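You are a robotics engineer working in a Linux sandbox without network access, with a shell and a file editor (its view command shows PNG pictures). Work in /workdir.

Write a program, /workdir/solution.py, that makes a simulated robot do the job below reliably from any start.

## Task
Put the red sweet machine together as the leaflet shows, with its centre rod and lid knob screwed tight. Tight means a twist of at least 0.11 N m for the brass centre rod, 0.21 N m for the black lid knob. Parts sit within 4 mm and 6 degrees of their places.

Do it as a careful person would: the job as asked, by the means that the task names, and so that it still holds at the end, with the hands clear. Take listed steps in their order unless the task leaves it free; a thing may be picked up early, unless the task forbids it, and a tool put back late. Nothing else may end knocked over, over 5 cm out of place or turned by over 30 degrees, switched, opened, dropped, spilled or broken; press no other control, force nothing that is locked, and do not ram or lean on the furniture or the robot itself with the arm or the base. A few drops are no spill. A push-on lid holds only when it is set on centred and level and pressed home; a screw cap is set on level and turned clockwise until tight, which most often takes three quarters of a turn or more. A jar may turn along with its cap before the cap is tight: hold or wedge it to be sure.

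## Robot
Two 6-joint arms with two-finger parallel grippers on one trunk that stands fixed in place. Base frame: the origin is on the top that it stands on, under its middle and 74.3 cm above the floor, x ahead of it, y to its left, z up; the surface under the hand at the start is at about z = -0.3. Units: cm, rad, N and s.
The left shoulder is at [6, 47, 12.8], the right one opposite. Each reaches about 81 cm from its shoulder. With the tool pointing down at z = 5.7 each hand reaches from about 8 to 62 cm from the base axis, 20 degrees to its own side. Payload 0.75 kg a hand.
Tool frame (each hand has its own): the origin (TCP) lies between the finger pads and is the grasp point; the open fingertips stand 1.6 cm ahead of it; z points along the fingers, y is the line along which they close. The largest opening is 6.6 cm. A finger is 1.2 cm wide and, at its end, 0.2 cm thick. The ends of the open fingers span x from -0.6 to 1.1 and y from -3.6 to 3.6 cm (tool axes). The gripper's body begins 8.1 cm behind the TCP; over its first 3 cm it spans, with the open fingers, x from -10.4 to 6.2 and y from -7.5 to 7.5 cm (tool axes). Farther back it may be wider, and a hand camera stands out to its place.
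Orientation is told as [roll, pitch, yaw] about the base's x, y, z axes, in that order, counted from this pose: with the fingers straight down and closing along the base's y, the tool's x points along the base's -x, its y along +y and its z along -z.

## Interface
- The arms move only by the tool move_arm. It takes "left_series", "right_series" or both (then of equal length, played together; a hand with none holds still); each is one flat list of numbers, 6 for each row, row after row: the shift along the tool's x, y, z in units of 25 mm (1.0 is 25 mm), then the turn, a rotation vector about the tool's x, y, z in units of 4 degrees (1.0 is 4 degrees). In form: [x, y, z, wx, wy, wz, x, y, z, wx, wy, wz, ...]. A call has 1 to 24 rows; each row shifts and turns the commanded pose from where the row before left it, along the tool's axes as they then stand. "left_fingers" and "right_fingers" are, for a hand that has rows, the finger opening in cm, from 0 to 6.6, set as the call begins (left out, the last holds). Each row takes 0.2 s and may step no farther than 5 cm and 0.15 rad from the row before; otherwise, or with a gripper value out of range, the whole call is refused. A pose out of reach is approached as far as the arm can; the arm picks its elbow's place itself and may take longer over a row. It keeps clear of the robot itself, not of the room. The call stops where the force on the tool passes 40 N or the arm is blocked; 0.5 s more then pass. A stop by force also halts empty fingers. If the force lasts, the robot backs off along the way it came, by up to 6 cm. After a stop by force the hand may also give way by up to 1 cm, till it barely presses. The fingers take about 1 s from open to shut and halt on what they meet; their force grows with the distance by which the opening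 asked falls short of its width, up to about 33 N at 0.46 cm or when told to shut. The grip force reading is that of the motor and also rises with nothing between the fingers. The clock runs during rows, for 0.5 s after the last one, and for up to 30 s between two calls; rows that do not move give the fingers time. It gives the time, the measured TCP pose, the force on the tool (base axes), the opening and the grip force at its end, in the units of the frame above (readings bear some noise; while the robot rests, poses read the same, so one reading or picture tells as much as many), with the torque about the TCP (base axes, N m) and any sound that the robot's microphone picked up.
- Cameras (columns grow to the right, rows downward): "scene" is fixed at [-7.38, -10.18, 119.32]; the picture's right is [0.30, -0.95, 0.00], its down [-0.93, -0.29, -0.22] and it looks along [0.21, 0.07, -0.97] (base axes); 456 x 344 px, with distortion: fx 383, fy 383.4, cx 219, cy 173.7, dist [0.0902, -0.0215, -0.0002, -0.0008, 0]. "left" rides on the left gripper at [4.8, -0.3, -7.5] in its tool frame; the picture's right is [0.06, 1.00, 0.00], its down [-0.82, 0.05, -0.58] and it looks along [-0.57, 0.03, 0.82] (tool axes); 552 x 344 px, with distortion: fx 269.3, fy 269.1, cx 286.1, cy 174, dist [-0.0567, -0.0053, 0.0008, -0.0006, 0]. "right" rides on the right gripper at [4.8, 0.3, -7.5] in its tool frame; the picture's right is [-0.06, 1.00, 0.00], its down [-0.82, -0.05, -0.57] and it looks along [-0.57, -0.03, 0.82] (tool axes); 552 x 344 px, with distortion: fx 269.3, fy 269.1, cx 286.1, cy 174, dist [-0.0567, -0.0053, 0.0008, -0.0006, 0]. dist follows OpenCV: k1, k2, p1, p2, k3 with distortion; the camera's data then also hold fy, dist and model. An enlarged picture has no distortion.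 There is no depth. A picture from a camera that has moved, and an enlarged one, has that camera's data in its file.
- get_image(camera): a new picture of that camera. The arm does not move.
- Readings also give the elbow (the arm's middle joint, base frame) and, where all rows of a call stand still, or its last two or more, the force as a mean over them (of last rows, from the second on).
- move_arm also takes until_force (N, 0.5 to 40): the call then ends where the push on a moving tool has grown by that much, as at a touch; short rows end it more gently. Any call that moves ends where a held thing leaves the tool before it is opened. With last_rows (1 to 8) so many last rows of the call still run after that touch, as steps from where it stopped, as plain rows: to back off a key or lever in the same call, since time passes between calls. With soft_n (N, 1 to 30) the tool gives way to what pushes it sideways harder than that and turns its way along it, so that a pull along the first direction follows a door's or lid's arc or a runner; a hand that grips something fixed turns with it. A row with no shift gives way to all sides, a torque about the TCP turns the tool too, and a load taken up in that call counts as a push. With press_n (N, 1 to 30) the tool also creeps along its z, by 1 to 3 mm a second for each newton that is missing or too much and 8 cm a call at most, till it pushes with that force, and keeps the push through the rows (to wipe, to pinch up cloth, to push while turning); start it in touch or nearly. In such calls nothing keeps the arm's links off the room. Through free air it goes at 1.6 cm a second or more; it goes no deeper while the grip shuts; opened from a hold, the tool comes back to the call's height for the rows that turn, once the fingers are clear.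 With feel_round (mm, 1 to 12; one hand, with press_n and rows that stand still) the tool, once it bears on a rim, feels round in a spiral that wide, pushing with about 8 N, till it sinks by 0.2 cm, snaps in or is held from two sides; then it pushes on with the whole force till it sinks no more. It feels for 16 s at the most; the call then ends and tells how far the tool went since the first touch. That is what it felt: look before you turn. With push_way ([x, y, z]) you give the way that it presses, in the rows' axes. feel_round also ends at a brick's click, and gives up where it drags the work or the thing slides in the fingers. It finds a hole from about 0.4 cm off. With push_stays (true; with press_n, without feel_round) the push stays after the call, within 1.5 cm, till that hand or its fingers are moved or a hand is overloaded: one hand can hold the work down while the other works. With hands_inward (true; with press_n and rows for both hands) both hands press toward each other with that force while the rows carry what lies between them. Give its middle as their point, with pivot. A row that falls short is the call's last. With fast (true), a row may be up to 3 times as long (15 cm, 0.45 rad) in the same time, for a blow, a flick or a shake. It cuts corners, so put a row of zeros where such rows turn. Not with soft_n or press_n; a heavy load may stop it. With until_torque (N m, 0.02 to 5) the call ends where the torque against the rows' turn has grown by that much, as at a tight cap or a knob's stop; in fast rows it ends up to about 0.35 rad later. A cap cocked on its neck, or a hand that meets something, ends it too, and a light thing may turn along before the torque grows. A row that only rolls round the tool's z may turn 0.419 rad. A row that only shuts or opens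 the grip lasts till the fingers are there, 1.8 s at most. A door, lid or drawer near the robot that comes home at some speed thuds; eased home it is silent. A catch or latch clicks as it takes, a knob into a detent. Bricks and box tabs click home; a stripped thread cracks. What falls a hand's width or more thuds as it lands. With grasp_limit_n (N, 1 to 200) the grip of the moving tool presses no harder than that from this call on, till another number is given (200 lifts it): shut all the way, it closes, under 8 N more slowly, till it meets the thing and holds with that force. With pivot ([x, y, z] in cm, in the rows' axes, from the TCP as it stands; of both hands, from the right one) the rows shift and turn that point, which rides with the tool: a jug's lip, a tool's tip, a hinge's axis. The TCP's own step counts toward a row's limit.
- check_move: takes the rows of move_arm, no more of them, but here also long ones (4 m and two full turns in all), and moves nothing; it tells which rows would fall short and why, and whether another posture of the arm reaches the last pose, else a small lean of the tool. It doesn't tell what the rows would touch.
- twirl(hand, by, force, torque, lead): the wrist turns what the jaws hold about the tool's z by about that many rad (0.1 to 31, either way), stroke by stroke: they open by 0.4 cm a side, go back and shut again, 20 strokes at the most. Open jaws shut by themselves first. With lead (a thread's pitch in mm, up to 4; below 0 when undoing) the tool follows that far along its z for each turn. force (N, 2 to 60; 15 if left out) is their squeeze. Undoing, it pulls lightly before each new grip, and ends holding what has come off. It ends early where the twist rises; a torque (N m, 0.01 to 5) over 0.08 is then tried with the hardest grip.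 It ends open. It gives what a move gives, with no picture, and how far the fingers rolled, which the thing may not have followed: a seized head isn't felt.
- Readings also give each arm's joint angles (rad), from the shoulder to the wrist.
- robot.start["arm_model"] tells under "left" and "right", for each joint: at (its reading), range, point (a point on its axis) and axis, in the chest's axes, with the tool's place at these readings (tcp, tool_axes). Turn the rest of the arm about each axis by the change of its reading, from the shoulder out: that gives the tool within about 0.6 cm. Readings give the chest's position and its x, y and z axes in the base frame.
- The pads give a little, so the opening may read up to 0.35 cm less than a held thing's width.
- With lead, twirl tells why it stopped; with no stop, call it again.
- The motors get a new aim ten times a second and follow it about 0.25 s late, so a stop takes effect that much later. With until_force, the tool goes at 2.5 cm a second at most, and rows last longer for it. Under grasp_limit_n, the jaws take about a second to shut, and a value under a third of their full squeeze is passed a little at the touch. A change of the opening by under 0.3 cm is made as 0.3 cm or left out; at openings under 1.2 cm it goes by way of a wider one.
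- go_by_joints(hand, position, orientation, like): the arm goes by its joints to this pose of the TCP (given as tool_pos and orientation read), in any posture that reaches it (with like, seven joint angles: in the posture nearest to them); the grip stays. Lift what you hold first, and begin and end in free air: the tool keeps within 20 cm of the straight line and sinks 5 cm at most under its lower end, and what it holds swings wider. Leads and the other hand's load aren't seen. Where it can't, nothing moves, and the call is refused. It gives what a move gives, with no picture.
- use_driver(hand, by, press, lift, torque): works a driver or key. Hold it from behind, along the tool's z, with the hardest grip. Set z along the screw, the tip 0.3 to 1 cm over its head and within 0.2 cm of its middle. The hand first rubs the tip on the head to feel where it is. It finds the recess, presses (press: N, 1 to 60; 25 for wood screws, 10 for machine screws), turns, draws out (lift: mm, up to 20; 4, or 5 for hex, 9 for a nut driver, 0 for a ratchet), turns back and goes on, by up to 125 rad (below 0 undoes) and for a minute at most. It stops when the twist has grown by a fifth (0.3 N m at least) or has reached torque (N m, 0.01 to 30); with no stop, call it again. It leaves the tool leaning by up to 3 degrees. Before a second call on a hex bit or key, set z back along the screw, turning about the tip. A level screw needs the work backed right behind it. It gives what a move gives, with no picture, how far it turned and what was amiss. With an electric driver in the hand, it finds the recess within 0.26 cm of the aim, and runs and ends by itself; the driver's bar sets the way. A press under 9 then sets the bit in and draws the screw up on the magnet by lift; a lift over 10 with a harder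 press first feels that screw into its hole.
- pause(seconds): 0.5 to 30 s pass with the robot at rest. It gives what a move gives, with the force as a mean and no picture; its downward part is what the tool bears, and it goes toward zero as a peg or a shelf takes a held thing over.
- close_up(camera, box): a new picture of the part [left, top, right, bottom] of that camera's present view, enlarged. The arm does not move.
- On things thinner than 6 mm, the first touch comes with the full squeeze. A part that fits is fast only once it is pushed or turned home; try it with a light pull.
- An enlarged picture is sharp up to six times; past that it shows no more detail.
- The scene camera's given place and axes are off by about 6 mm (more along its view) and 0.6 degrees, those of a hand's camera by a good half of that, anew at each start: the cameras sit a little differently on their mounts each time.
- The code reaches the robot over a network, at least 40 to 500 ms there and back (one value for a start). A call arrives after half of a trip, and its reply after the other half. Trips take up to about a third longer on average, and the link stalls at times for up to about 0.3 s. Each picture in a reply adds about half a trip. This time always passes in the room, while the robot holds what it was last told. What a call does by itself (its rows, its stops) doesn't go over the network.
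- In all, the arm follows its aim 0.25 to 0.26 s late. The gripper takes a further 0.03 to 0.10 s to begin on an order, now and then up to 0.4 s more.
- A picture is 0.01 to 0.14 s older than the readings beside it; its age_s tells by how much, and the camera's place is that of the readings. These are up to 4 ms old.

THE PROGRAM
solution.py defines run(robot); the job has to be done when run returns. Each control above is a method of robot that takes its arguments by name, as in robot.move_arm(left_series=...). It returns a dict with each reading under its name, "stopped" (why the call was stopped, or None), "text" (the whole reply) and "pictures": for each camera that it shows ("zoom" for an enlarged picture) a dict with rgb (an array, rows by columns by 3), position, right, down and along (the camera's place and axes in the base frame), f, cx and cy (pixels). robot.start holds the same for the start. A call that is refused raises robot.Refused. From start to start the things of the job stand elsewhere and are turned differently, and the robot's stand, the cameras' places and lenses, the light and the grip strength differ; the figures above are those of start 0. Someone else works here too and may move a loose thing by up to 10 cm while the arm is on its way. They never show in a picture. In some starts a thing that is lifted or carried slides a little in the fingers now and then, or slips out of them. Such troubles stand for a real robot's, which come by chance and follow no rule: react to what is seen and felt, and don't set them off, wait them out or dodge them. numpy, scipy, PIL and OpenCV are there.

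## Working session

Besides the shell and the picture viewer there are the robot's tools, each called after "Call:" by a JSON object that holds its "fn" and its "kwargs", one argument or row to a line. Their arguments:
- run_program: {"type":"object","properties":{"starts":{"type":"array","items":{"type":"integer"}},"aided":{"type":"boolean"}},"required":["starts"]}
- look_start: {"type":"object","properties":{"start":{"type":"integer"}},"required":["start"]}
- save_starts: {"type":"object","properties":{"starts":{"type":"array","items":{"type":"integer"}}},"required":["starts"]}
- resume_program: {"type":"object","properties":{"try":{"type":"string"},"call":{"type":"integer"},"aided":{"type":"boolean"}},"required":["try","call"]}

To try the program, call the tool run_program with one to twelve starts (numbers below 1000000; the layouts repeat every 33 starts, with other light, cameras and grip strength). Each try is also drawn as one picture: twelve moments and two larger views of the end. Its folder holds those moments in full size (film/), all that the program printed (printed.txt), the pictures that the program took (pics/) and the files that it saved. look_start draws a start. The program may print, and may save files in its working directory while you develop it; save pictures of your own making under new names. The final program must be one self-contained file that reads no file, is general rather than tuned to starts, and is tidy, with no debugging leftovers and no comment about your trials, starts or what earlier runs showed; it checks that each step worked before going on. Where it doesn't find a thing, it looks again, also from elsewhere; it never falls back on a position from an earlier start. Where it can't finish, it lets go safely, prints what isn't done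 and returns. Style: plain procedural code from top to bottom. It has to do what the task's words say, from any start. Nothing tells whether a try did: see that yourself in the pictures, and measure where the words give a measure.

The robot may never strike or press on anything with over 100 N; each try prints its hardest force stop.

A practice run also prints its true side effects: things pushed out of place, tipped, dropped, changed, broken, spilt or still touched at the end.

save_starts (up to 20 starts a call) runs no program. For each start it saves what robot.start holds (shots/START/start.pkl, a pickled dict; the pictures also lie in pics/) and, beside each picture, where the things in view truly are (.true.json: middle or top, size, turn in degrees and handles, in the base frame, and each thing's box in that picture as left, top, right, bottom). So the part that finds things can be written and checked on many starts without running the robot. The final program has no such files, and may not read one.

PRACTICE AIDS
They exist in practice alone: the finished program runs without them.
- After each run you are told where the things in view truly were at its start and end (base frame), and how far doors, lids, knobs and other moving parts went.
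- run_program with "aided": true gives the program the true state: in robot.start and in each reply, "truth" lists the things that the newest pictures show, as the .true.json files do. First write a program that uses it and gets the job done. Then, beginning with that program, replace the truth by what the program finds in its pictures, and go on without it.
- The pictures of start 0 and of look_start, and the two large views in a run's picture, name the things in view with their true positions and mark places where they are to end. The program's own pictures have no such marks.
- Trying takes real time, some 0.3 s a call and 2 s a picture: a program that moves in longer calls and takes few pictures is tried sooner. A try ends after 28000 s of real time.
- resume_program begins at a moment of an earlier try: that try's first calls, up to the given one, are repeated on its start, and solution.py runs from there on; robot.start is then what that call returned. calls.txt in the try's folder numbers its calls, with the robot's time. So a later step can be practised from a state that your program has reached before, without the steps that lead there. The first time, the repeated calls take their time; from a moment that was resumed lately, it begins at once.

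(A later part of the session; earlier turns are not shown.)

```bash
cd /workdir/dev && cat s1_geom.py
```

```text
"""Assemble the sweet machine in the order of its leaflet.

Lengths are in cm and poses are 4 x 4 matrices. The world frame is the base frame with z = 0 on the table.
"""
from functools import cache

import cv2
import numpy as np
from scipy.optimize import least_squares
from scipy.spatial.transform import Rotation

HANDS = ("left", "right")
OTHER = {"left": "right", "right": "left"}
ARM = {}  # per hand: joint readings, joint command, opening, calibration and what it holds
THING = {}  # per thing: its kind and its pose
SCENE = {}  # lens and pose of the fixed camera
DICE = np.random.default_rng(0)  # draws viewpoints and detours


# ---------------------------------------------------------------- poses

def rot(vector):
    return cv2.Rodrigues(np.asarray(vector, float))[0]


def rotvec(R):
    return Rotation.from_matrix(R[:3, :3]).as_rotvec()


def frame(p=(0, 0, 0), R=np.eye(3)):
    T = np.eye(4)
    T[:3, :3], T[:3, 3] = R, p
    return T


def shift(x=0.0, y=0.0, z=0.0):
    return frame((x, y, z))


def turn(x=0.0, y=0.0, z=0.0):
    return frame(R=rot((x, y, z)))


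def twist(six):
    return frame(six[:3], rot(six[3:6]))


def inv(T):
    return frame(-T[:3, :3].T @ T[:3, 3], T[:3, :3].T)


def apply(T, points):
    return np.asarray(points, float) @ T[:3, :3].T + T[:3, 3]


def unit(v):
    return v / np.maximum(np.linalg.norm(v, axis=-1, keepdims=True), 1e-9)


def between(A, B, share):
    return frame(A[:3, 3] + share * (B[:3, 3] - A[:3, 3]), A[:3, :3] @ rot(share * rotvec(inv(A) @ B)))


def apart(A, B):
    """Distance and angle between two poses."""
    return np.linalg.norm(A[:3, 3] - B[:3, 3]), np.linalg.norm(rotvec(inv(A) @ B))


def yaw_of(T):
    return np.arctan2(T[1, 0], T[0, 0])


def circle(count):
    return np.arange(count) * 2 * np.pi / count


def lattice(x, y, z, pitch):
    axes = [pitch * np.arange(-round(half / pitch), round(half / pitch) + 1) for half in (x, y, z)]
    return np.stack(np.meshgrid(*axes), -1).reshape(-1, 3)


# ---------------------------------------------------------------- arms

DOWN = frame(R=np.diag([-1.0, 1.0, -1.0]))
UPPER_ARM, FOREARM, WRIST, ELBOW_BEND = 30.585, 30.0, 19.97, 0.196
FINGERTIP, OPEN = 1.6, 6.6
SHOULDER = {"left": shift(6, 47, 12.8), "right": shift(6, -47, 12.8)}
MIRROR = {"left": np.array([-1, 1, 1, -1, 1, -1]), "right": np.ones(6)}
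LOWEST = np.array([-2.2, -1.6, 0.30, -2.6, 0.12, -2.9])
HIGHEST = np.array([2.2, 1.10, 2.90, 2.6, 2.08, 2.9])


def chain(q):
    """Tool pose, joint points and joint axes, seen from the shoulder."""
    waist = rot((0, 0, q[0]))
    elbow = waist @ (np.sin(q[1] + ELBOW_BEND), 0, np.cos(q[1] + ELBOW_BEND)) * UPPER_ARM
    forearm = waist @ rot((0, q[1] + q[2], 0))
    wrist = elbow + forearm[:, 2] * FOREARM
    rolled = forearm @ rot((0, 0, q[3]))
    R = rolled @ rot((0, q[4], 0)) @ rot((0, 0, q[5]))
    points = np.array([(0, 0, 0), (0, 0, 0), elbow, wrist, wrist, wrist])
    axes = np.array([(0, 0, 1), waist[:, 1], waist[:, 1], forearm[:, 2], rolled[:, 1], R[:, 2]])
    return frame(wrist + R[:, 2] * WRIST, R), points, axes


def jacobian(q):
    T, points, axes = chain(q)
    return np.vstack([np.cross(axes, T[:3, 3] - points).T, axes.T])


def set_calibration(hand, values):
    """values: six joint offsets, the error of the camera's mount and the error of the shoulder's place."""
    arm = ARM[hand]
    arm.update(calibration=values, offset=values[:6], eye=arm["mount"] @ twist(values[6:12]),
               base=SHOULDER[hand] @ twist(values[12:]))


def tool(hand, q=None):
    """Where the tool truly is at these joint readings."""
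    arm = ARM[hand]
    return arm["base"] @ chain((arm["q"] if q is None else q) + arm["offset"])[0]


def joints(hand, T):
    """The joint readings that put the tool at T, or None if it is out of reach."""
    T = inv(ARM[hand]["base"]) @ T
    wrist = T[:3, 3] - T[:3, 2] * WRIST
    cosine = (wrist @ wrist - UPPER_ARM ** 2 - FOREARM ** 2) / (2 * UPPER_ARM * FOREARM)
    if abs(cosine) >= 1:
        return None
    bend = np.arccos(cosine)
    lean = np.arctan2(np.hypot(*wrist[:2]), wrist[2]) - np.arctan2(FOREARM * np.sin(bend), UPPER_ARM + FOREARM * cosine)
    waist = np.arctan2(wrist[1], wrist[0])
    M = (rot((0, 0, waist)) @ rot((0, lean + bend, 0))).T @ T[:3, :3]
    q = [waist, lean - ELBOW_BEND, bend + ELBOW_BEND, np.arctan2(M[1, 2], M[0, 2]),
         np.arccos(np.clip(M[2, 2], -1, 1)), np.arctan2(M[2, 1], -M[2, 0])]
    return q - ARM[hand]["offset"]


def reach(hand, T, spare=0.0):
    """Like joints, but only within the joints' ranges."""
    q = joints(hand, T)
    return q if q is not None and (q > LOWEST + spare).all() and (q < HIGHEST - spare).all() else None


# ---------------------------------------------------------------- shapes

def box(half_x, half_y, bottom, top, x=0.0, y=0.0):
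    return (x, y, (bottom + top) / 2, half_x, half_y, (top - bottom) / 2, 0)


def cylinder(radius, bottom, top, x=0.0, y=0.0):
    return (x, y, (bottom + top) / 2, radius, radius, (top - bottom) / 2, 1)


# Each shape stands on its origin. The body's origin is under its spindle, and its front faces -y.
DECK, WELL, SPINDLE_TOP, SOCKET = 10.6, 8.7, 13.7, 5.2
POST_LENGTH, PANE_HEIGHT = 12.8, 10.9
CORNERS = [(1, 1), (-1, 1), (-1, -1), (1, -1)]
SHAPE = {
    "body": [box(7.8, 9.5, 0, 1.2, y=-1.7), box(6.7, 6.7, 1.2, WELL), cylinder(0.36, WELL, SPINDLE_TOP),
             box(6.7, 1.4, WELL, DECK, y=5.3), box(6.7, 1.4, WELL, DECK, y=-5.3),
             box(1.4, 6.7, WELL, DECK, x=5.3), box(1.4, 6.7, WELL, DECK, x=-5.3),
             box(0.28, 0.6, 4.7, 9.45, 3.33, -7.3), box(0.28, 0.6, 4.7, 9.45, -3.33, -7.3),
             box(3.0, 2.0, 1.2, 3.0, y=-8.8)],
    "coin plate": [box(2.95, 0.29, 0, 5.5), box(1.1, 0.9, 1.4, 3.6, y=-1.2), box(2.1, 0.4, 2.1, 3.0, y=-2.5)],
    "wheel": [cylinder(3.75, 0, 0.9), cylinder(1.19, 0.9, 2.4)],
    "stirrer": [cylinder(1.18, 0, 1.4), box(3.18, 0.17, 0, 0.5), box(0.17, 3.18, 0, 0.5)],
    "rod": [cylinder(1.08, 0, 1.5), cylinder(0.68, 1.5, 5.5), cylinder(0.98, 5.5, 8.3), cylinder(0.36, 8.3, 12)],
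    "post": [box(0.8, 0.8, 0, POST_LENGTH)],
    "pane": [box(4.75, 0.15, 0, PANE_HEIGHT)],
    "lid": [box(6.6, 6.6, 0.6, 1.2), cylinder(1.75, 1.2, 2.8), box(4.2, 4.2, 0, 0.6)],
    "knob": [cylinder(1.56, 0, 1.8)],
    "post rack": [box(6, 10, 0, 2)],
    "pane rack": [box(6.2, 10, 0, 2.6)],
    "leaflet": [box(21, 1.25, 0, 3.3 * (i + 1), y=2.4 * i - 8.4) for i in range(8)],
    "room": [cylinder(6.2, 0, 8, -3), cylinder(3.5, 0, 90, -3), box(5, 100, 0, 100, 80)]
            + [cylinder(8, 0, 12, 6, y) for y in (-47, 47)] + [box(17, 11, 0, 1.5, 0, y) for y in (-47, 47)],
}
SHAPE = {kind: np.array(solids, float) for kind, solids in SHAPE.items()}


def kind_of(name):
    return THING[name]["kind"]


def holder(name):
    return next((hand for hand in HANDS if ARM[hand]["held"] == name), None)


def pose_of(name):
    hand = holder(name)
    return tool(hand) @ ARM[hand]["grip"] if hand else THING[name]["pose"]


def set_pose(name, T):
    hand = holder(name)
    THING[name]["pose"] = T
    if hand:
        ARM[hand]["grip"] = inv(tool(hand)) @ T


def middle_of(kind):
    solids = SHAPE[kind]
    return ((solids[:, :3] - solids[:, 3:6]).min(0) + (solids[:, :3] + solids[:, 3:6]).max(0)) / 2


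def distance_to(kind, T, points):
    """Signed distance from each point to a shape at pose T."""
    solids = SHAPE[kind]
    local = apply(inv(T), points)[:, None] - solids[:, :3]
    out = np.abs(local) - solids[:, 3:6]
    is_round = solids[:, 6] > 0
    out[:, is_round, 0] = np.hypot(local[:, is_round, 0], local[:, is_round, 1]) - solids[is_round, 3]
    out[:, is_round, 1] = -99
    return (np.linalg.norm(np.maximum(out, 0), axis=2) + np.minimum(out.max(2), 0)).min(1)


def skin_of(kind, pitch=1.3):
    """Points spread over the surface of a shape."""
    points = []
    for solid in SHAPE[kind]:
        axes = [np.linspace(-1, 1, int(2 * half / pitch) + 2) for half in solid[3:6]]
        grid = np.stack(np.meshgrid(*axes), -1).reshape(-1, 3)
        grid = grid[np.abs(grid).max(1) == 1]
        if solid[6]:
            grid[:, :2] = unit(grid[:, :2]) * np.abs(grid[:, :2]).max(1, keepdims=True)
        points.append(solid[:3] + grid * solid[3:6])
    return np.vstack(points)


SKIN = {kind: skin_of(kind) for kind in SHAPE if kind not in ("room", "leaflet")}


def points_of(name):
    return apply(pose_of(name), SKIN[kind_of(name)])


def finger_section(depth):
    """Half width, inner face and outer face of a shut finger, that far behind its tip."""
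    return 0.6 + 2.1 * min(depth / 6.6, 1), 0.08 * depth, 0.2 + 2.45 * min(depth / 5.6, 1)


def gripper_balls():
    """Balls that fill the shut gripper: x, y, z, radius, and the side to which each moves on opening."""
    balls = [(4.8, 0, -7.7, 1.4, 0), (3, 0, -8.4, 0.9, 0), (-9.5, 0, -11.6, 2.9, 0), (-6, 0, -12.6, 2.3, 0),
             (-1, 0, -12.5, 3.8, 0), (-0.5, 0, -16.5, 4.2, 0), (0, 0, -20, 4.2, 0)]
    balls += [(x, y, -8.6, 1.8, 0) for x in (-1.3, 1.0) for y in np.linspace(-6.4, 6.4, 8)]
    for depth in (0.12, 0.6, 1.2, 1.9, 2.7, 3.6, 4.6, 5.8, 7.2):
        half, inner, outer = finger_section(depth)
        radius = (outer - inner) / 2
        balls += [(x * (half - 0.8 * radius), side * (inner + radius), FINGERTIP - depth, radius, side)
                  for x in (-1, -0.33, 0.33, 1) for side in (-1, 1)]
    return np.array(balls)


GRIPPER = gripper_balls()


def hand_balls(T, width):
    centres = GRIPPER[:, :3] + np.outer(GRIPPER[:, 4], (0, width / 2, 0))
    return apply(T, centres), GRIPPER[:, 3]


def arm_balls(hand, q=None, width=None):
    arm = ARM[hand]
    T, points, _ = chain((arm["q"] if q is None else q) + arm["offset"])
    centres, radii = hand_balls(arm["base"] @ T, arm["width"] if width is None else width)
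    shares = np.linspace(0, 1, 8)[:, None]
    links = np.vstack([points[2] * shares[4:], points[2] + (points[3] - points[2]) * shares[1:7]])
    return np.vstack([centres, apply(arm["base"], links)]), np.r_[radii, 4.5, 5, 5.5, 5.5, 5, 4, 3.5, 3.5, 3.5, 3.5]


def free_space(points, ignore=()):
    """Distance from each point to the table and to what stands on it."""
    held = [arm["held"] for arm in ARM.values()]
    nearest = points[:, 2]
    for name, thing in THING.items():
        if thing["pose"] is not None and name not in ignore and name not in held:
            nearest = np.minimum(nearest, distance_to(thing["kind"], thing["pose"], points))
    return nearest


def load_points(hand, q=None):
    arm = ARM[hand]
    return apply(tool(hand, q) @ arm["grip"], SKIN[THING[arm["held"]]["kind"]]) if arm["held"] else np.zeros((0, 3))


def with_load(hand, q=None, width=None):
    centres, radii = arm_balls(hand, q, width)
    load = load_points(hand, q)
    return np.vstack([centres, load]), np.r_[radii, np.full(len(load), 0.3)]


def gap_between(first, second):
    squares = (first[0] ** 2).sum(1)[:, None] + (second[0] ** 2).sum(1) - 2 * first[0] @ second[0].T
    return (np.sqrt(np.maximum(squares, 0)) - first[1][:, None] - second[1]).min()


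def clearance(hand, q, width=None):
    """Smallest gap between the arm with its load and everything else."""
    centres, radii = with_load(hand, q, width)
    return min((free_space(centres) - radii).min(), gap_between((centres, radii), with_load(OTHER[hand])) - 1)
```

```bash
cd /workdir/dev && cat s2_plan.py
```

```text
# ---------------------------------------------------------------- where the parts go, and how they are held

POST_TOP = WELL + POST_LENGTH
THREAD = 0.5  # how far the rod and the knob sink as they are screwed on
ROD_TOP = 24.6

# Per kind, in the leaflet's order: the height of its foot when set in place, how far above that it first meets
# its seat, the number of turns at which it looks alike, and how far above its place the fingers let it go.
SEAT = {
    "coin plate": (5.05, 4.4, 1, 1.8),
    "wheel": (WELL, SPINDLE_TOP - WELL, 3, 0),
    "stirrer": (WELL + 2.4, SPINDLE_TOP - WELL - 2.4, 4, 0),
    "rod": (SPINDLE_TOP - 0.6, 0.6, 24, 0),
    "post": (WELL, DECK - WELL, 4, 0),
    "pane": (DECK, POST_TOP - DECK, 2, 0),
    "lid": (POST_TOP - 0.6, ROD_TOP - POST_TOP + 0.6, 4, 0),
    "knob": (ROD_TOP - 0.6, 0.6, 24, 0),
}
# How each part may rest on the table. The coin plate leans on its lower edge and its handle.
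RESTING = {kind: [np.eye(4)] for kind in SHAPE} | {
    "coin plate": [shift(z=0.29 * np.sin(0.7)) @ turn(x=0.7)],
    "rod": [np.eye(4), shift(z=1.08) @ turn(x=np.pi / 2 + 0.015)],
    "post": [shift(z=0.8) @ turn(x=np.pi / 2)],
    "pane": [shift(z=0.15) @ turn(x=np.pi / 2)],
}
HANDED_OVER = ("rod", "post", "pane")  # too unsteady to be stood on the table between two grasps
HOVER = 1.4


def places(kind):
    """The poses, in the body's frame, that parts of this kind have in the finished machine."""
    height = SEAT[kind][0]
    if kind == "post":
        return [shift(x * SOCKET, y * SOCKET, height) for x, y in CORNERS]
    if kind == "pane":
        return [turn(z=angle) @ shift(0, SOCKET, height) for angle in circle(4)]
    return [shift(0, -7.08 if kind == "coin plate" else 0, height)]


def pinch(point, yaw, tilt, width, cost):
    """A grasp whose fingers bear on the point, a little behind their tips. Its pose is the tool's, seen from the part."""
    pose = frame(point) @ turn(z=yaw) @ turn(y=-np.radians(tilt)) @ DOWN @ shift(z=0.6 - FINGERTIP)
    return dict(pose=pose, width=width, opening=min(width + 1.8, OPEN), tilt=tilt, cost=cost + (tilt / 40) ** 2)


def pinches(kind):
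    tilts = (0, 8, -8, 16, -16, 25, -25, 35, -35, 45, -45, 55)
    steep = tilts + (-55, 65, -65, 78, -78, 90, -90)
    if kind == "coin plate":
        return [pinch((0, 0, 4.7), yaw + np.pi / 2, tilt, 5.9, 0) for yaw in circle(2) for tilt in tilts]
    if kind == "post":
        return [pinch((0, 0, z), yaw, tilt, 1.6, abs(z - 9.5) / 5) for z in (8, 9.5, 11.3) for yaw in circle(4) for tilt in steep]
    if kind == "pane":
        return [pinch((x, 0, z), yaw, tilt, 0.3, abs(z - 8.6) / 5 + abs(x) / 5) for x in (0, -2, 2) for z in (7, 8.6, 9.8)
                for yaw in circle(2) for tilt in steep]
    if kind == "rod":
        return [pinch((0, 0, 6.5), yaw, tilt, 1.96, 0) for yaw in circle(24) for tilt in steep]
    holds = {"wheel": [(1.75, 2.36, 0)], "stirrer": [(0.85, 2.36, 0), (1.25, 2.36, 1)], "lid": [(2.05, 3.5, 0)], "knob": [(0.9, 3.1, 0)]}
    return [pinch((0, 0, height + min(abs(tilt), 35) / 150), yaw, tilt, width, cost)
            for height, width, cost in holds[kind] for yaw in circle(24) for tilt in tilts]


def fits_hand(kind, grasp):
    """Whether nothing but the pads touches the part."""
    centres, radii = hand_balls(grasp["pose"], grasp["width"] + 0.3)
    gaps = distance_to(kind, np.eye(4), centres) - radii
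    return gaps.min() > 0.08 and gaps[GRIPPER[:, 4] == 0].min() > 0.5


def back_off(kind, pose):
    """How far the tool draws back along its axis till the fingertips are well clear of the part."""
    points = apply(inv(pose), SKIN[kind])
    return FINGERTIP + 2.0 - points[np.abs(points[:, 0]) < 2.2, 2].min(initial=FINGERTIP)


GRASPS = {kind: [dict(grasp, away=back_off(kind, grasp["pose"])) for grasp in pinches(kind) if fits_hand(kind, grasp)]
          for kind in SEAT}


# ---------------------------------------------------------------- choosing hands and grasps

def cheapest(options, extra_cost, leeway=0.15):
    """Within leeway, the option with the least sum of its own cost (its first item) and a slow, non-negative extra cost."""
    best, least = None, np.inf
    for option in sorted(options, key=lambda option: option[0]):
        if option[0] >= least - leeway:
            break
        cost = option[0] + extra_cost(*option[1:])
        if cost < least:
            best, least = (cost,) + tuple(option[1:]), cost
    return best


def cost_of(option):
    return option[0] if option else np.inf


def strain(hand, poses):
    """A cost for running through these tool poses in one posture: infinite if the arm can't."""
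    cost, before = 0, None
    for T in poses:
        q = reach(hand, T, 0.02)
        if q is None or q[2] < 0.46 or (before is not None and np.abs(q - before).max() > 1.2):
            return np.inf
        cost = max(cost, 4 * max(0, 0.7 - q[2]) + 4 * max(0, 0.5 - q[4]) + 3 * max(0, q[4] - 1.95))
        before = q
    return cost


def squeeze(hand, poses, width, name, least=0.25):
    """A cost for the lack of room around the hand at these tool poses: infinite if it would touch."""
    gap = np.inf
    for T in poses:
        centres, radii = arm_balls(hand, joints(hand, T), width)
        gaps = free_space(centres, (name,)) - radii
        gaps += np.where(radii < 0.3, 0.6 * (gaps >= centres[:, 2] - radii), -0.3 * (radii > 1.3))
        if gaps.min() < least or (centres[:, 2] - radii).min() < 0.1:
            return np.inf
        gap = min(gap, gaps.min())
    return 2 * max(0, 0.8 - gap)


def pick_poses(kind, T, grasp):
    """The tool at the part, half way and all the way back from it, and with the part lifted."""
    at = T @ grasp["pose"]
    lift = {"pane": 4.0, "post": 3.5}.get(kind, 3.0)
    return [at, at @ shift(z=-grasp["away"] / 2), at @ shift(z=-grasp["away"]), shift(z=lift) @ at]


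def hover_height(kind):
    foot, entry, _, _ = SEAT[kind]
    return max(entry, DECK - foot) + HOVER


def place_poses(kind, goal, grasp):
    """The tool over the seat, half way down, right down, where it lets go, and drawn back."""
    at = THING["body"]["pose"] @ goal @ grasp["pose"]
    top, short = hover_height(kind), SEAT[kind][3]
    low = shift(z=short) @ at
    return [shift(z=top) @ at, shift(z=(top + short) / 2) @ at, at, low, low @ shift(z=1.2 - grasp["away"])]


def pick_room(name, T, hand, grasp, least=0.25):
    return squeeze(hand, pick_poses(kind_of(name), T, grasp), grasp["opening"], name, least)


def ways_to_hold(name):
    """(cost, hand, grasp) for the hold that a hand has on the part, or else for each grasp that is within reach."""
    hand, kind = holder(name), kind_of(name)
    if hand:
        return [(0, hand, ARM[hand]["grasp"])]
    ways = [(strain(hand, pick_poses(kind, pose_of(name), grasp)) + grasp["cost"], hand, grasp) for hand in HANDS for grasp in GRASPS[kind]]
    return [way for way in ways if way[0] < np.inf]


def room_to_hold(name, hand, grasp):
    return 0 if holder(name) else pick_room(name, pose_of(name), hand, grasp)


def goals_in_reach(kind, place, hand, grasp):
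    """(cost, goal) for each of the alike turns in which this hold can bring the part to its place."""
    goals = [place @ turn(z=angle) for angle in circle(SEAT[kind][2])]
    ways = [(strain(hand, place_poses(kind, goal, grasp)), goal) for goal in goals]
    return [way for way in ways if way[0] < np.inf]


def best_goal(name, place, hand, grasp):
    def room(goal):
        poses = place_poses(kind_of(name), goal, grasp)
        return squeeze(hand, [poses[i] for i in (3, 4, 1, 0)], min(grasp["width"] + 0.8, OPEN), name, 0.1)

    return cheapest(goals_in_reach(kind_of(name), place, hand, grasp), room)


def ways_to_place(kind, place):
    """(cost, hand, grasp) for each hold with which the place is within reach."""
    ways = [(min(map(cost_of, goals_in_reach(kind, place, hand, grasp)), default=np.inf) + grasp["cost"], hand, grasp)
            for hand in HANDS for grasp in GRASPS[kind]]
    return [way for way in ways if way[0] < np.inf]


def plan_direct(name, place):
    """The best (cost, hand, grasp) that takes the part to its place in one grasp, or None."""
    def extra_cost(hand, grasp):
        cost = cost_of(best_goal(name, place, hand, grasp))
        return cost + room_to_hold(name, hand, grasp) if cost < np.inf else cost

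    return cheapest(ways_to_hold(name), extra_cost)


def free_spots(name):
    """Resting poses on clear parts of the table."""
    spots = lattice(18, 36, 0, 6) + (26, 0, 0)
    room = np.min([distance_to(thing["kind"], thing["pose"], spots + (0, 0, 1)) for other, thing in THING.items()
                   if other != name and thing["pose"] is not None], axis=0)
    rest = RESTING[kind_of(name)][0]
    rest = frame(apply(rest, middle_of(kind_of(name))) * (-1, -1, 0)) @ rest
    size = np.linalg.norm(apply(rest, SKIN[kind_of(name)])[:, :2], axis=1).max()
    return [frame(spot) @ turn(z=yaw) @ rest for spot in spots[np.argsort(-room)][:(room > size + 2).sum()] for yaw in circle(8)]


def meeting_poses():
    """Poses in the air, beside the machine, at which a part may change hands."""
    body = THING["body"]["pose"][:3, 3]
    return [frame(spot) @ turn(z=yaw) @ turn(y=lean) @ shift(z=-8) for lean in (0, -0.6, 0.6)
            for spot in lattice(8, 20, 0, 8) + (27, 0, 27) if np.hypot(*(spot - body)[:2]) > 14 for yaw in circle(12)]


def hands_agree(giving, taking):
    """Whether two hands can hold a part by these grasps, and come and go, without meeting."""
    return all(gap_between(hand_balls(giving["pose"] @ shift(z=-first), giving["opening"]),
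                           hand_balls(taking["pose"] @ shift(z=-second), taking["opening"])) > 0.8
               for first, second in ((0, 0), (3, 0), (0, 3)))


def plan_two_grasps(name, place):
    """The best (hand, grasp, pose between, second hand, second grasp) by way of the table or the other hand, or None."""
    kind = kind_of(name)
    in_air = kind in HANDED_OVER
    stops = meeting_poses() if in_air else free_spots(name)
    firsts, seconds = ways_to_hold(name), ways_to_place(kind, place)
    ways = firsts + seconds

    @cache
    def room_at_end(i):
        return room_to_hold(name, *ways[i][1:]) if i < len(firsts) else cost_of(best_goal(name, place, *ways[i][1:]))

    @cache
    def strains(i):
        return np.array([strain(ways[i][1], pick_poses(kind, stop, ways[i][2])) for stop in stops])

    def room_between(stop, holds):
        cost = sum(pick_room(name, stop, hand, grasp, 2.5 if in_air else 0.6) for _, hand, grasp in holds)
        if in_air and cost < np.inf:
            arms = [arm_balls(hand, joints(hand, stop @ grasp["pose"]), grasp["opening"]) for _, hand, grasp in holds]
            if gap_between(*arms) < 0.7 or free_space(apply(stop, SKIN[kind]), (name,)).min() < 3:
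                return np.inf
        return cost

    @cache
    def best_stop(i, j):
        return cheapest([(cost, stop, (ways[i], ways[j])) for cost, stop in zip(strains(i) + strains(j), stops)], room_between, 0.5)

    def extra_cost(i, j):
        if room_at_end(i) == np.inf or room_at_end(j) == np.inf or (in_air and not hands_agree(ways[i][2], ways[j][2])):
            return np.inf
        return room_at_end(i) + room_at_end(j) + cost_of(best_stop(i, j))

    best = cheapest([(ways[i][0] + ways[j][0], i, j) for i in range(len(firsts)) for j in range(len(firsts), len(ways))
                     if ways[i][1] != ways[j][1] or not in_air], extra_cost, 0.8)
    return best and ways[best[1]][1:] + (best_stop(*best[1:])[1],) + ways[best[2]][1:]
```

```bash
cd /workdir/dev && cat s3_motion.py s4_vision.py
```

```text
# ---------------------------------------------------------------- moving

class Trouble(Exception):
    """A step did not work out."""


PARKED = np.array([0, -0.55, 1.55, 0, 1.95, 0])


def take_readings(reply):
    """Joint readings are coarse; the finer reading of the TCP sharpens them."""
    for hand, arm in ARM.items():
        if hand + "_tool_pos" in reply:
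            q = np.delete(reply[hand + "_joint angles"], 2) * MIRROR[hand]
            J = jacobian(q)[:3]
            miss = reply[hand + "_tool_pos"] - (SHOULDER[hand] @ chain(q)[0])[:3, 3]
            arm["q"] = q + J.T @ np.linalg.solve(J @ J.T + 150 * np.eye(3), miss)
            arm["width"] = reply[hand + "_grip_width"]
    return reply


def sag(q):
    """How far each joint gives way to the arm's weight."""
    T, points, _ = chain(q)
    return np.array([0, np.hypot(*(points[2] + points[3] + T[:3, 3])[:2]) / 7800, 0.009, 0, 0.001, 0])


def friction(q):
    """How far each joint trails its command while it moves."""
    return np.array([0.0024, 0.001 + 0.6 * sag(q)[1], 0.0055, 0.0015, 0.0015, 0.003])


def anchor(robot, hand):
    """Make the commanded pose known by sending the arm to where it stands."""
    arm = ARM[hand]
    command = arm["q"] - sag(arm["q"])
    T = SHOULDER[hand] @ chain(command)[0]
    take_readings(robot.go_by_joints(hand=hand, position=T[:3, 3].tolist(),
                                     orientation=Rotation.from_matrix((T @ DOWN)[:3, :3]).as_euler("xyz").tolist(),
                                     like=np.insert(command * MIRROR[hand], 2, 0).tolist()))
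    arm.update(command=command, anchored=True)


def play(robot, hand, commands, **options):
    """Send joint commands as rows of tool steps."""
    arm = ARM[hand]
    for first in range(0, len(commands), 24):
        rows = []
        for command in commands[first:first + 24]:
            step = inv(chain(arm["command"])[0]) @ chain(command)[0]
            rows += (step[:3, 3] / 2.5).tolist() + (np.degrees(rotvec(step)) / 4).tolist()
            arm["command"] = command
        try:
            reply = take_readings(robot.move_arm(**{hand + "_series": rows}, **options))
        except robot.Refused as refusal:
            reply = {"stopped": refusal}
        if reply["stopped"]:
            arm.update(command=arm["q"], anchored=False)
            if "until_torque" in options:
                break
            if arm["held"] and "left the tool" in str(reply["stopped"]):
                THING[arm["held"]].update(pose=pose_of(arm["held"]), lost=True)
                arm["held"] = None
            raise Trouble(f"the {hand} arm stopped: {reply['stopped']}")
    return reply


def follow(robot, hand, path, learn=True, **options):
    """Run through joint readings, leading each joint by what it loses to weight and friction."""
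    arm = ARM[hand]
    if not arm["anchored"]:
        anchor(robot, hand)
    turning_point, used, commands = arm["q"], np.zeros(6, bool), []
    for q in path:
        moved = np.abs(q - turning_point) > 0.0008
        arm["way"] = np.where(moved, np.sign(q - turning_point), arm["way"])
        turning_point, used = np.where(moved, q, turning_point), used | moved
        commands.append(q - sag(q) + arm["way"] * friction(q) * arm["drag"] + arm["trim"])
    reply = play(robot, hand, commands, **options)
    if learn:
        lag = 0.2 * used * np.clip(path[-1] - arm["q"], -0.01, 0.01)
        arm["trim"] = np.clip(arm["trim"] + lag, -0.015, 0.015)
        arm["drag"] = np.clip(arm["drag"] + lag * arm["way"] / friction(arm["q"]), 0.2, 2)
    return reply


def line(hand, A, B, pace):
    distance, angle = apart(A, B)
    count = int(max(distance / pace, angle / min(0.12, 0.1 * pace))) + 1
    path = [joints(hand, between(A, B, (i + 1) / count)) for i in range(count)]
    if any(q is None for q in path) or np.abs(np.diff([joints(hand, A)] + path, axis=0)).max() > 1:
        raise Trouble(f"a straight move of the {hand} hand is out of reach")
    return path


def glide(robot, hand, *poses, pace=1.0, **options):
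    """Move the tool along straight lines, by at most pace per row."""
    stops = (tool(hand),) + poses
    return follow(robot, hand, [q for A, B in zip(stops, poses) for q in line(hand, A, B, pace)], **options)


def nudge(robot, hand, step):
    """Shift the command without turning it. A tiny roll to and fro makes the arm take up even the smallest step."""
    now = tool(hand, ARM[hand]["command"])
    commands = line(hand, now, frame(step) @ now, 0.3)
    return play(robot, hand, commands + [commands[-1] + (0, 0, 0, 0, 0, 0.0014), commands[-1]])


def settle(robot, hand, T, within=0.1):
    """Bring the fingertips closely to their place."""
    for _ in range(5):
        miss = apply(T, (0, 0, 1)) - apply(tool(hand), (0, 0, 1))
        if np.abs(miss).max() < within:
            return
        nudge(robot, hand, miss * (0.6, 0.6, 0.9))


def set_fingers(robot, hand, width, rows=3, **options):
    return play(robot, hand, [ARM[hand]["command"]] * rows, **{hand + "_fingers": float(min(width, OPEN))}, **options)


def joint_steps(a, b, pace):
    """Postures on the straight way from a to b, such that nothing moves much farther than pace between them."""
    probes = [chain(a + (b - a) * share)[0] for share in np.linspace(0, 1, 5)]
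    length = 4 * max(max(distance, 28 * angle) for distance, angle in map(apart, probes, probes[1:]))
    count = int(max(length, 15 * np.abs(b - a).max()) / pace) + 1
    return [a + (b - a) * (i + 1) / count for i in range(count)]


def route(hand, goal):
    """Postures that lead to the goal clear of everything."""
    start = ARM[hand]["q"]
    ends = [(tool(hand, q), clearance(hand, q) - 0.15) for q in (start, goal)]
    checked = {}

    def is_free(q):
        T = tool(hand, q)
        return clearance(hand, q) >= min(2.5, *(gap + 0.2 * max(0, apart(T, end)[0] - 3) for end, gap in ends))

    def is_open(a, b):
        key = a.tobytes() + b.tobytes()
        if key not in checked:
            steps = joint_steps(a, b, 2.0)
            checked[key] = all(map(is_free, steps[::-4] + steps))
        return checked[key]

    def exits(q):
        T = tool(hand, q)
        moved = [joints(hand, pose) for pose in (shift(z=3) @ T, shift(z=7) @ T, shift(z=14) @ T, T @ shift(z=-6))]
        raised = [q - (0, angle, 0, 0, -angle, 0) for angle in (0.15, 0.35)]
        inside = [np.clip(p, LOWEST, HIGHEST) for p in moved + raised if p is not None]
        return [p for p in inside if np.abs(p - q).max() < 1 and is_open(q, p)]

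    if is_open(start, goal):
        return [goal]
    outs, ins = [[]] + [[q] for q in exits(start)], [[]] + [[q] for q in exits(goal)]
    middles = [[]]
    for _ in range(30):
        q = start + (goal - start) * DICE.uniform(0, 1, 6)
        q[:3] += DICE.uniform((-0.4, -0.8, -0.5), (0.4, 0, 0.5))
        middles.append([np.clip(q, LOWEST, HIGHEST)])
    paths = [[start] + out + middle + back + [goal] for out in outs for middle in middles for back in ins]
    for path in sorted(paths, key=lambda p: np.linalg.norm(np.diff(p, axis=0) * (3, 3, 2, 1, 1, 1), axis=1).sum()):
        if all(map(is_open, path, path[1:])):
            return path[1:]
    raise Trouble(f"no clear way for the {hand} arm")


def travel(robot, hand, goal):
    """Go to a posture through free air."""
    arm = ARM[hand]
    if goal is None:
        raise Trouble(f"a pose is out of the {hand} arm's reach")
    if np.abs(goal - arm["q"]).max() > 0.02:
        stops = [arm["q"]] + route(hand, goal)
        path = []
        for a, b in zip(stops, stops[1:]):
            steps = joint_steps(a, b, 3.0 if arm["held"] else 3.4)
            path += [(2 * a + steps[0]) / 3] + steps[:-1] + [(2 * b + ([a] + steps)[-2]) / 3, b]
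        follow(robot, hand, path)


def park(robot, hand):
    travel(robot, hand, PARKED)
    if not ARM[hand]["held"] and ARM[hand]["width"] < OPEN - 0.4:
        set_fingers(robot, hand, OPEN, 1)


# ---------------------------------------------------------------- pictures, and fitting shapes to their edges

def camera_pose(picture):
    axes = np.array([picture["right"], picture["down"], picture["along"]]).T
    return frame(picture["position"], Rotation.from_matrix(axes).as_matrix())


def lens_of(picture):
    return dict(focal=np.array([picture["f"], picture.get("fy", picture["f"])]), centre=np.array([picture["cx"], picture["cy"]]),
                dist=np.array(picture.get("dist", np.zeros(5)), float), size=np.array(picture["rgb"].shape[1::-1]))


def sight(camera, q=None):
    """A camera's lens, its pose and the arms that may block it, now or with its arm in posture q."""
    balls = [arm_balls(hand, q, OPEN) if hand == camera and q is not None else arm_balls(hand) for hand in HANDS]
    centres, radii = np.vstack([b[0] for b in balls]), np.concatenate([b[1] for b in balls])
    pose = SCENE["pose"] if camera == "scene" else tool(camera, q) @ ARM[camera]["eye"]
    beyond = np.linalg.norm(centres - pose[:3, 3], axis=1) > radii + 1.5
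    lens = SCENE["lens"] if camera == "scene" else ARM[camera]["lens"]
    return dict(lens, camera=camera, pose=pose, blocks=(centres[beyond], radii[beyond] + 0.2))


def make_view(camera, picture):
    tone = cv2.GaussianBlur(16 * np.sqrt(picture["rgb"].astype(np.float32) + 4), (0, 0), 0.8)
    return dict(sight(camera), **lens_of(picture), tone=tone)


def project(view, points):
    local = apply(inv(view["pose"]), points)
    flat = local[..., :2] / np.maximum(local[..., 2:], 1e-3)
    if view["dist"].any():
        k1, k2, p1, p2, _ = view["dist"]
        square = np.minimum((flat ** 2).sum(-1, keepdims=True), 2.5)
        flat = flat * (1 + k1 * square + k2 * square ** 2 + 2 * np.clip(flat, -2, 2) @ [[p2], [p1]]) + square * (p2, p1)
    return flat * view["focal"] + view["centre"]


def photograph(robot, camera, points=None, margin=1.0):
    """A picture, enlarged on these points if any are given."""
    if points is None:
        return make_view(camera, take_readings(robot.get_image(camera=camera))["pictures"][camera])
    whole = sight(camera)
    pixels = project(whole, points)
    inside = in_picture(whole, pixels)
    if not inside.any():
        return photograph(robot, camera)
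    rim = margin * whole["focal"] / np.linalg.norm(points[inside] - whole["pose"][:3, 3], axis=1).mean()
    low, high = pixels[inside].min(0) - rim, pixels[inside].max(0) + rim
    half = np.maximum((high - low) / 2, whole["size"] / 12)
    corners = np.clip([(low + high) / 2 - half, (low + high) / 2 + half], 0, whole["size"])
    reply = robot.close_up(camera=camera, box=[int(value) for value in corners.ravel()])
    return make_view(camera, take_readings(reply)["pictures"]["zoom"])


def in_picture(view, pixels):
    return ((pixels > 3) & (pixels < view["size"] - 4)).all(-1)


def stroke(a, b, pitch=0.5):
    """Edge samples along a line: rows of point and direction."""
    a, b = np.array(a, float), np.array(b, float)
    count = int(np.linalg.norm(b - a) / pitch) + 2
    return np.hstack([a + (b - a) * (np.arange(count)[:, None] + 0.75) / (count + 0.5), np.tile(unit(b - a), (count, 1))])


def outline(corners, z, pitch=0.5):
    return np.vstack([stroke((*corners[i - 1], z), (*corners[i], z), pitch) for i in range(len(corners))])


def rectangle(half_x, half_y, z, x=0.0, y=0.0, pitch=0.5):
    return outline([(x + i * half_x, y + j * half_y) for i, j in CORNERS], z, pitch)


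def uprights(corners, bottom, top, pitch=0.5):
    return np.vstack([stroke((x, y, bottom), (x, y, top), pitch) for x, y in corners])


def cage(half_x, half_y, bottom, top, pitch=0.5):
    return np.vstack([rectangle(half_x, half_y, bottom, pitch=pitch), rectangle(half_x, half_y, top, pitch=pitch),
                      uprights(np.multiply(CORNERS, (half_x, half_y)), bottom, top, pitch)])


def ring(radius, z, x=0.0, y=0.0):
    a = circle(int(16 + 10 * radius))
    return np.c_[x + radius * np.cos(a), y + radius * np.sin(a), z + 0 * a, -np.sin(a), np.cos(a), 0 * a]


def moved_edges(T, edges):
    return np.hstack([apply(T, edges[:, :3]), edges[:, 3:] @ T[:3, :3].T])


def all_round(edges, count):
    return np.vstack([moved_edges(turn(z=angle), edges) for angle in circle(count)])


POST_PROFILE = [apply(turn(z=angle), (x, y, 0))[:2] for angle in circle(4)
                for x, y in ((0.8, -0.25), (0.4, -0.25), (0.4, 0.25), (0.8, 0.25), (0.8, 0.8))]
EDGES = {
    "body": [rectangle(6.7, 6.7, DECK, pitch=0.8), rectangle(3.9, 3.9, DECK, pitch=0.7), ring(0.3, SPINDLE_TOP),
             all_round(rectangle(0.83, 0.83, DECK, SOCKET, SOCKET), 4), uprights(np.multiply(CORNERS, 6.7), 2, DECK, 1)],
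    "coin plate": [cage(2.95, 0.29, 0, 5.5, 0.4)],
    "wheel": [ring(3.75, 0.9), ring(3.75, 0), ring(1.19, 2.4), ring(0.5, 2.4), all_round(ring(1.0, 0.9, 2.4), 3)],
    "stirrer": [ring(1.18, 1.4), ring(0.5, 1.4), ring(1.18, 0)] + [all_round(rectangle(1.0, 0.17, z, 2.18, pitch=0.3), 4) for z in (0, 0.5)],
    "rod": [ring(1.08, 0), ring(1.08, 1.5), ring(0.98, 5.5), ring(0.98, 8.3), ring(0.3, 12)],
    "post": [outline(POST_PROFILE, POST_LENGTH), outline(POST_PROFILE, 0), uprights(np.multiply(CORNERS, 0.8), 0, POST_LENGTH)],
    "pane": [cage(4.75, 0.15, 0, PANE_HEIGHT)],
    "lid": [rectangle(6.6, 6.6, 1.2, pitch=0.7), rectangle(6.6, 6.6, 0.6, pitch=0.7), ring(1.75, 2.8), ring(0.68, 2.8)],
    "knob": [ring(1.56, 1.75), ring(1.56, 0.05)],
    "post rack": [cage(6, 10, 0, 2, 1)],
    "pane rack": [cage(6.2, 10, 0, 2.6, 1)],
}
EDGES = {kind: np.vstack(edges) for kind, edges in EDGES.items()}


def hidden_by(kind, T, points, eye, grow):
    """Which points a shape, grown by that much, hides from the eye."""
    solids, back = SHAPE[kind], inv(T)
    origin = apply(back, eye) - solids[:, :3]
    ray = ((points - eye) @ back[:3, :3].T)[:, None] + 1e-9
    half = solids[:, 3:6] + grow
    first, second = (-half - origin) / ray, (half - origin) / ray
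    enter, leave = np.minimum(first, second).max(2), np.maximum(first, second).min(2)
    a, b = (ray[..., :2] ** 2).sum(2), (ray[..., :2] * origin[:, :2]).sum(2)
    spread = np.sqrt(np.maximum(b * b - a * ((origin[:, :2] ** 2).sum(1) - half[:, 0] ** 2), 0))
    enter = np.where(solids[:, 6], np.maximum(enter, (-b - spread) / a), enter)
    leave = np.where(solids[:, 6], np.minimum(leave, (-b + spread) / a), leave)
    return (np.maximum(enter, 0) < np.minimum(leave, 1)).any(1)


def in_sight(view, points, ignore=()):
    """Which points lie in the picture with no arm or opaque thing in front of them."""
    eye = view["pose"][:3, 3]
    centres, radii = view["blocks"]
    along = unit(points - eye) @ (centres - eye).T
    near = ((centres - eye) ** 2).sum(1) - along ** 2 < radii ** 2
    seen = ~(near & (along > 0) & (along < np.linalg.norm(points - eye, axis=1)[:, None] + 0.2)).any(1)
    seen &= in_picture(view, project(view, points))
    for name, thing in THING.items():
        if name not in ignore and thing["kind"] != "pane" and thing["pose"] is not None:
            seen[seen] = ~hidden_by(thing["kind"], pose_of(name), points[seen], eye, 0.05)
    return seen


def facing_edges(kind, T, eye):
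    """The edges and contours of a shape at pose T that the shape itself doesn't hide from the eye."""
    edges, local = [EDGES[kind]], apply(inv(T), eye)
    for x, y, z, radius, _, half, is_round in SHAPE[kind]:
        distance = np.hypot(local[0] - x, local[1] - y)
        if is_round and distance > radius:
            angles = np.arctan2(local[1] - y, local[0] - x) + np.array([-1, 1]) * np.arccos(radius / distance)
            edges.append(uprights(np.c_[x + radius * np.cos(angles), y + radius * np.sin(angles)], z - half, z + half, 0.4))
    edges = moved_edges(T, np.vstack(edges))
    across = np.abs((unit(edges[:, :3] - eye) * edges[:, 3:]).sum(1)) < 0.99
    return edges[across & ~hidden_by(kind, T, edges[:, :3], eye, -0.01)]


def visible_edges(view, name, T):
    """Points, pixels and picture normals of the edges of a thing at pose T that this view shows."""
    edges = facing_edges(kind_of(name), T, view["pose"][:3, 3])
    edges = edges[in_sight(view, edges[:, :3], (name,))]
    pixels = project(view, edges[:, :3])
    along = unit(project(view, edges[:, :3] + 0.01 * edges[:, 3:]) - pixels)
    return edges[:, :3], pixels, along[:, ::-1] * (-1, 1)


def pixels_per_cm(view, point):
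    return view["focal"][0] / max(apply(inv(view["pose"]), point)[2], 3)


def nearest_edges(view, pixels, normals, span):
    """Along each normal: the offset of the likeliest edge within span pixels, and whether there is one."""
    offsets = np.arange(-span - 1, span + 1.01, 0.5)
    grid = (pixels[:, None] + normals[:, None] * offsets[:, None]).astype(np.float32)
    profile = cv2.remap(view["tone"], grid[..., 0], grid[..., 1], cv2.INTER_LINEAR, borderMode=cv2.BORDER_REPLICATE)
    slope = np.linalg.norm(profile[:, 2:] - profile[:, :-2], axis=2)
    before, here, after, offsets = slope[:, :-2], slope[:, 1:-1], slope[:, 2:], offsets[2:-2]
    merit = np.minimum(here, 10 + 0.1 * here) * np.exp(-0.85 * (offsets / span) ** 2)
    merit *= (here >= before) & (here > after) & (here > 3)
    best = (np.arange(len(pixels)), merit.argmax(1))
    fine = (after - before)[best] / np.maximum((2 * here - before - after)[best], 1e-6)
    return offsets[best[1]] + 0.25 * np.clip(fine, -1, 1), merit[best] > 0


def refine(name, T, views, spread, about=None, span=0.4):
    """Fit a thing's pose to the edges in the views.

    spread: how far it may plausibly shift and turn, in the frame about (by default level, at its middle).
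    Returns the pose, the share and the number of its visible edge samples that fit, and the fit's information matrix.
    """
    centre = apply(T, middle_of(kind_of(name)))
    about = frame(centre) if about is None else about
    prior = np.diag(1 / np.maximum(spread, 1e-5) ** 2)
    change, start = np.zeros(6), inv(about) @ T
    for width in span * np.array([1, 0.7, 0.45, 0.3, 0.2, 0.15]):
        rows, misses, scales, total = [np.zeros((0, 6))], [[]], [[]], 0
        for view in views:
            points, pixels, normals = visible_edges(view, name, T)
            if len(points):
                search = max(width * pixels_per_cm(view, centre), 2.5)
                offsets, found = nearest_edges(view, pixels, normals, search)
                local = apply(inv(view["pose"]), points)
                pull = np.c_[normals, -(normals * local[:, :2]).sum(1) / local[:, 2]] * view["focal"][0] / local[:, 2:]
                pull = pull @ (inv(about) @ view["pose"])[:3, :3].T
                rows.append(np.c_[pull, np.cross(apply(inv(about), points) - change[:3], pull)][found])
                misses.append(offsets[found])
                scales.append(np.full(found.sum(), max(search / 4, 0.02 * pixels_per_cm(view, centre))))
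                total += len(points)
        rows, misses, scales = np.vstack(rows), np.concatenate(misses), np.concatenate(scales)
        step = np.zeros(6)
        for blur in (2, 1.5, 1, 1, 1):
            weights = 0.3 / ((blur * scales) ** 2 + (misses - rows @ step) ** 2)
            information = rows.T @ (rows * weights[:, None])
            step = np.linalg.solve(information + prior, rows.T @ (weights * misses) - prior @ change)
        change += step
        T = about @ twist(change) @ start
    count = int((np.abs(misses - rows @ step) < 1.6 * scales).sum())
    return dict(pose=T, share=count / max(total, 1), count=count, information=information)


def edge_maps(view, radius):
    """For eight directions: how clearly an edge passes within radius pixels, less the clutter around."""
    radius = int(np.clip(round(radius), 1, 12))
    if ("maps", radius) not in view:
        tone = view["tone"] if radius < 3 else cv2.GaussianBlur(view["tone"], (0, 0), 1.0)
        dx, dy = cv2.Sobel(tone, -1, 1, 0, scale=1 / 8), cv2.Sobel(tone, -1, 0, 1, scale=1 / 8)
        slopes = [np.linalg.norm(dx * float(np.cos(a)) + dy * float(np.sin(a)), axis=2) for a in circle(16)[:8]]
        disc = cv2.getStructuringElement(cv2.MORPH_ELLIPSE, (2 * radius - 1,) * 2)
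        maps = []
        for i in range(8):
            clear = np.maximum(slopes[i] - slopes[i - 4] - 0.7, 0)
            near = cv2.GaussianBlur(cv2.dilate(clear / (clear + 3), disc), (0, 0), 0.5 * radius)
            maps.append(near - 0.7 * cv2.blur(near, (8 * radius + 5,) * 2))
        view["maps", radius] = np.array(maps)
    return view["maps", radius]


def match(name, poses, shifts, views, pitch):
    """Of these poses, each tried with all shifts: the one whose edges the views show best, and its score."""
    best = (-1, poses[0])
    for T in poses:
        score, count = np.zeros(len(shifts)), 15
        for view in views:
            points, _, normals = visible_edges(view, name, T)
            if len(points):
                maps = edge_maps(view, 0.5 * pitch * pixels_per_cm(view, poses[0][:3, 3]))
                ways = np.round(np.arctan2(normals[:, 1], normals[:, 0]) * 8 / np.pi).astype(int) % 8
                pixels = np.clip(project(view, points + shifts[:, None]) + 0.5, 0, view["size"] - 1).astype(int)
                score += (maps[ways, pixels[..., 1], pixels[..., 0]] * in_picture(view, pixels)).sum(1)
                count += len(points)
        if score.max() / count > best[0]:
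            best = (score.max() / count, frame(shifts[score.argmax()]) @ T)
    return best


def viewpoints(hand, target, distances, count=1500):
    """Postures in which the hand's camera has the target in the part of its picture that the fingers leave free."""
    eye, found = ARM[hand]["eye"], []
    for _ in range(count):
        yaw, tilt, roll, right, down = DICE.uniform((-np.pi, -1.3, -0.4, -0.5, -0.38), (np.pi, 0.4, 0.4, 0.5, -0.1))
        T = turn(z=yaw) @ turn(y=tilt) @ turn(x=roll) @ DOWN
        way = (T @ eye)[:3, :3] @ unit(np.array([right, down, 1])) * DICE.uniform(*distances)
        q = reach(hand, frame(target - way - (T @ eye)[:3, 3]) @ T, 0.05)
        if q is not None and q[4] > 0.4 and abs(q[3]) < 1.7:
            found.append((q, -way))
    return found


def go_and_see(robot, hand, points, distances, preference, ignore=()):
    """Bring the hand's camera to where it sees the points. preference rates the vector from them to the camera."""
    def blocked(q):
        if clearance(hand, q, OPEN) < 3:
            return np.inf
        return 4 * (1 - in_sight(sight(hand, q), points, ignore).mean())

    options = [(preference(way) + 0.08 * np.abs(q - ARM[hand]["q"]).max(), q)
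               for q, way in viewpoints(hand, points.mean(0), distances)]
    best = cheapest(options, blocked)
    if best is None:
        raise Trouble(f"the {hand} camera finds no place to look from")
    travel(robot, hand, best[1])
    if ARM[hand]["width"] < OPEN - 0.4:
        set_fingers(robot, hand, OPEN, 1)
```

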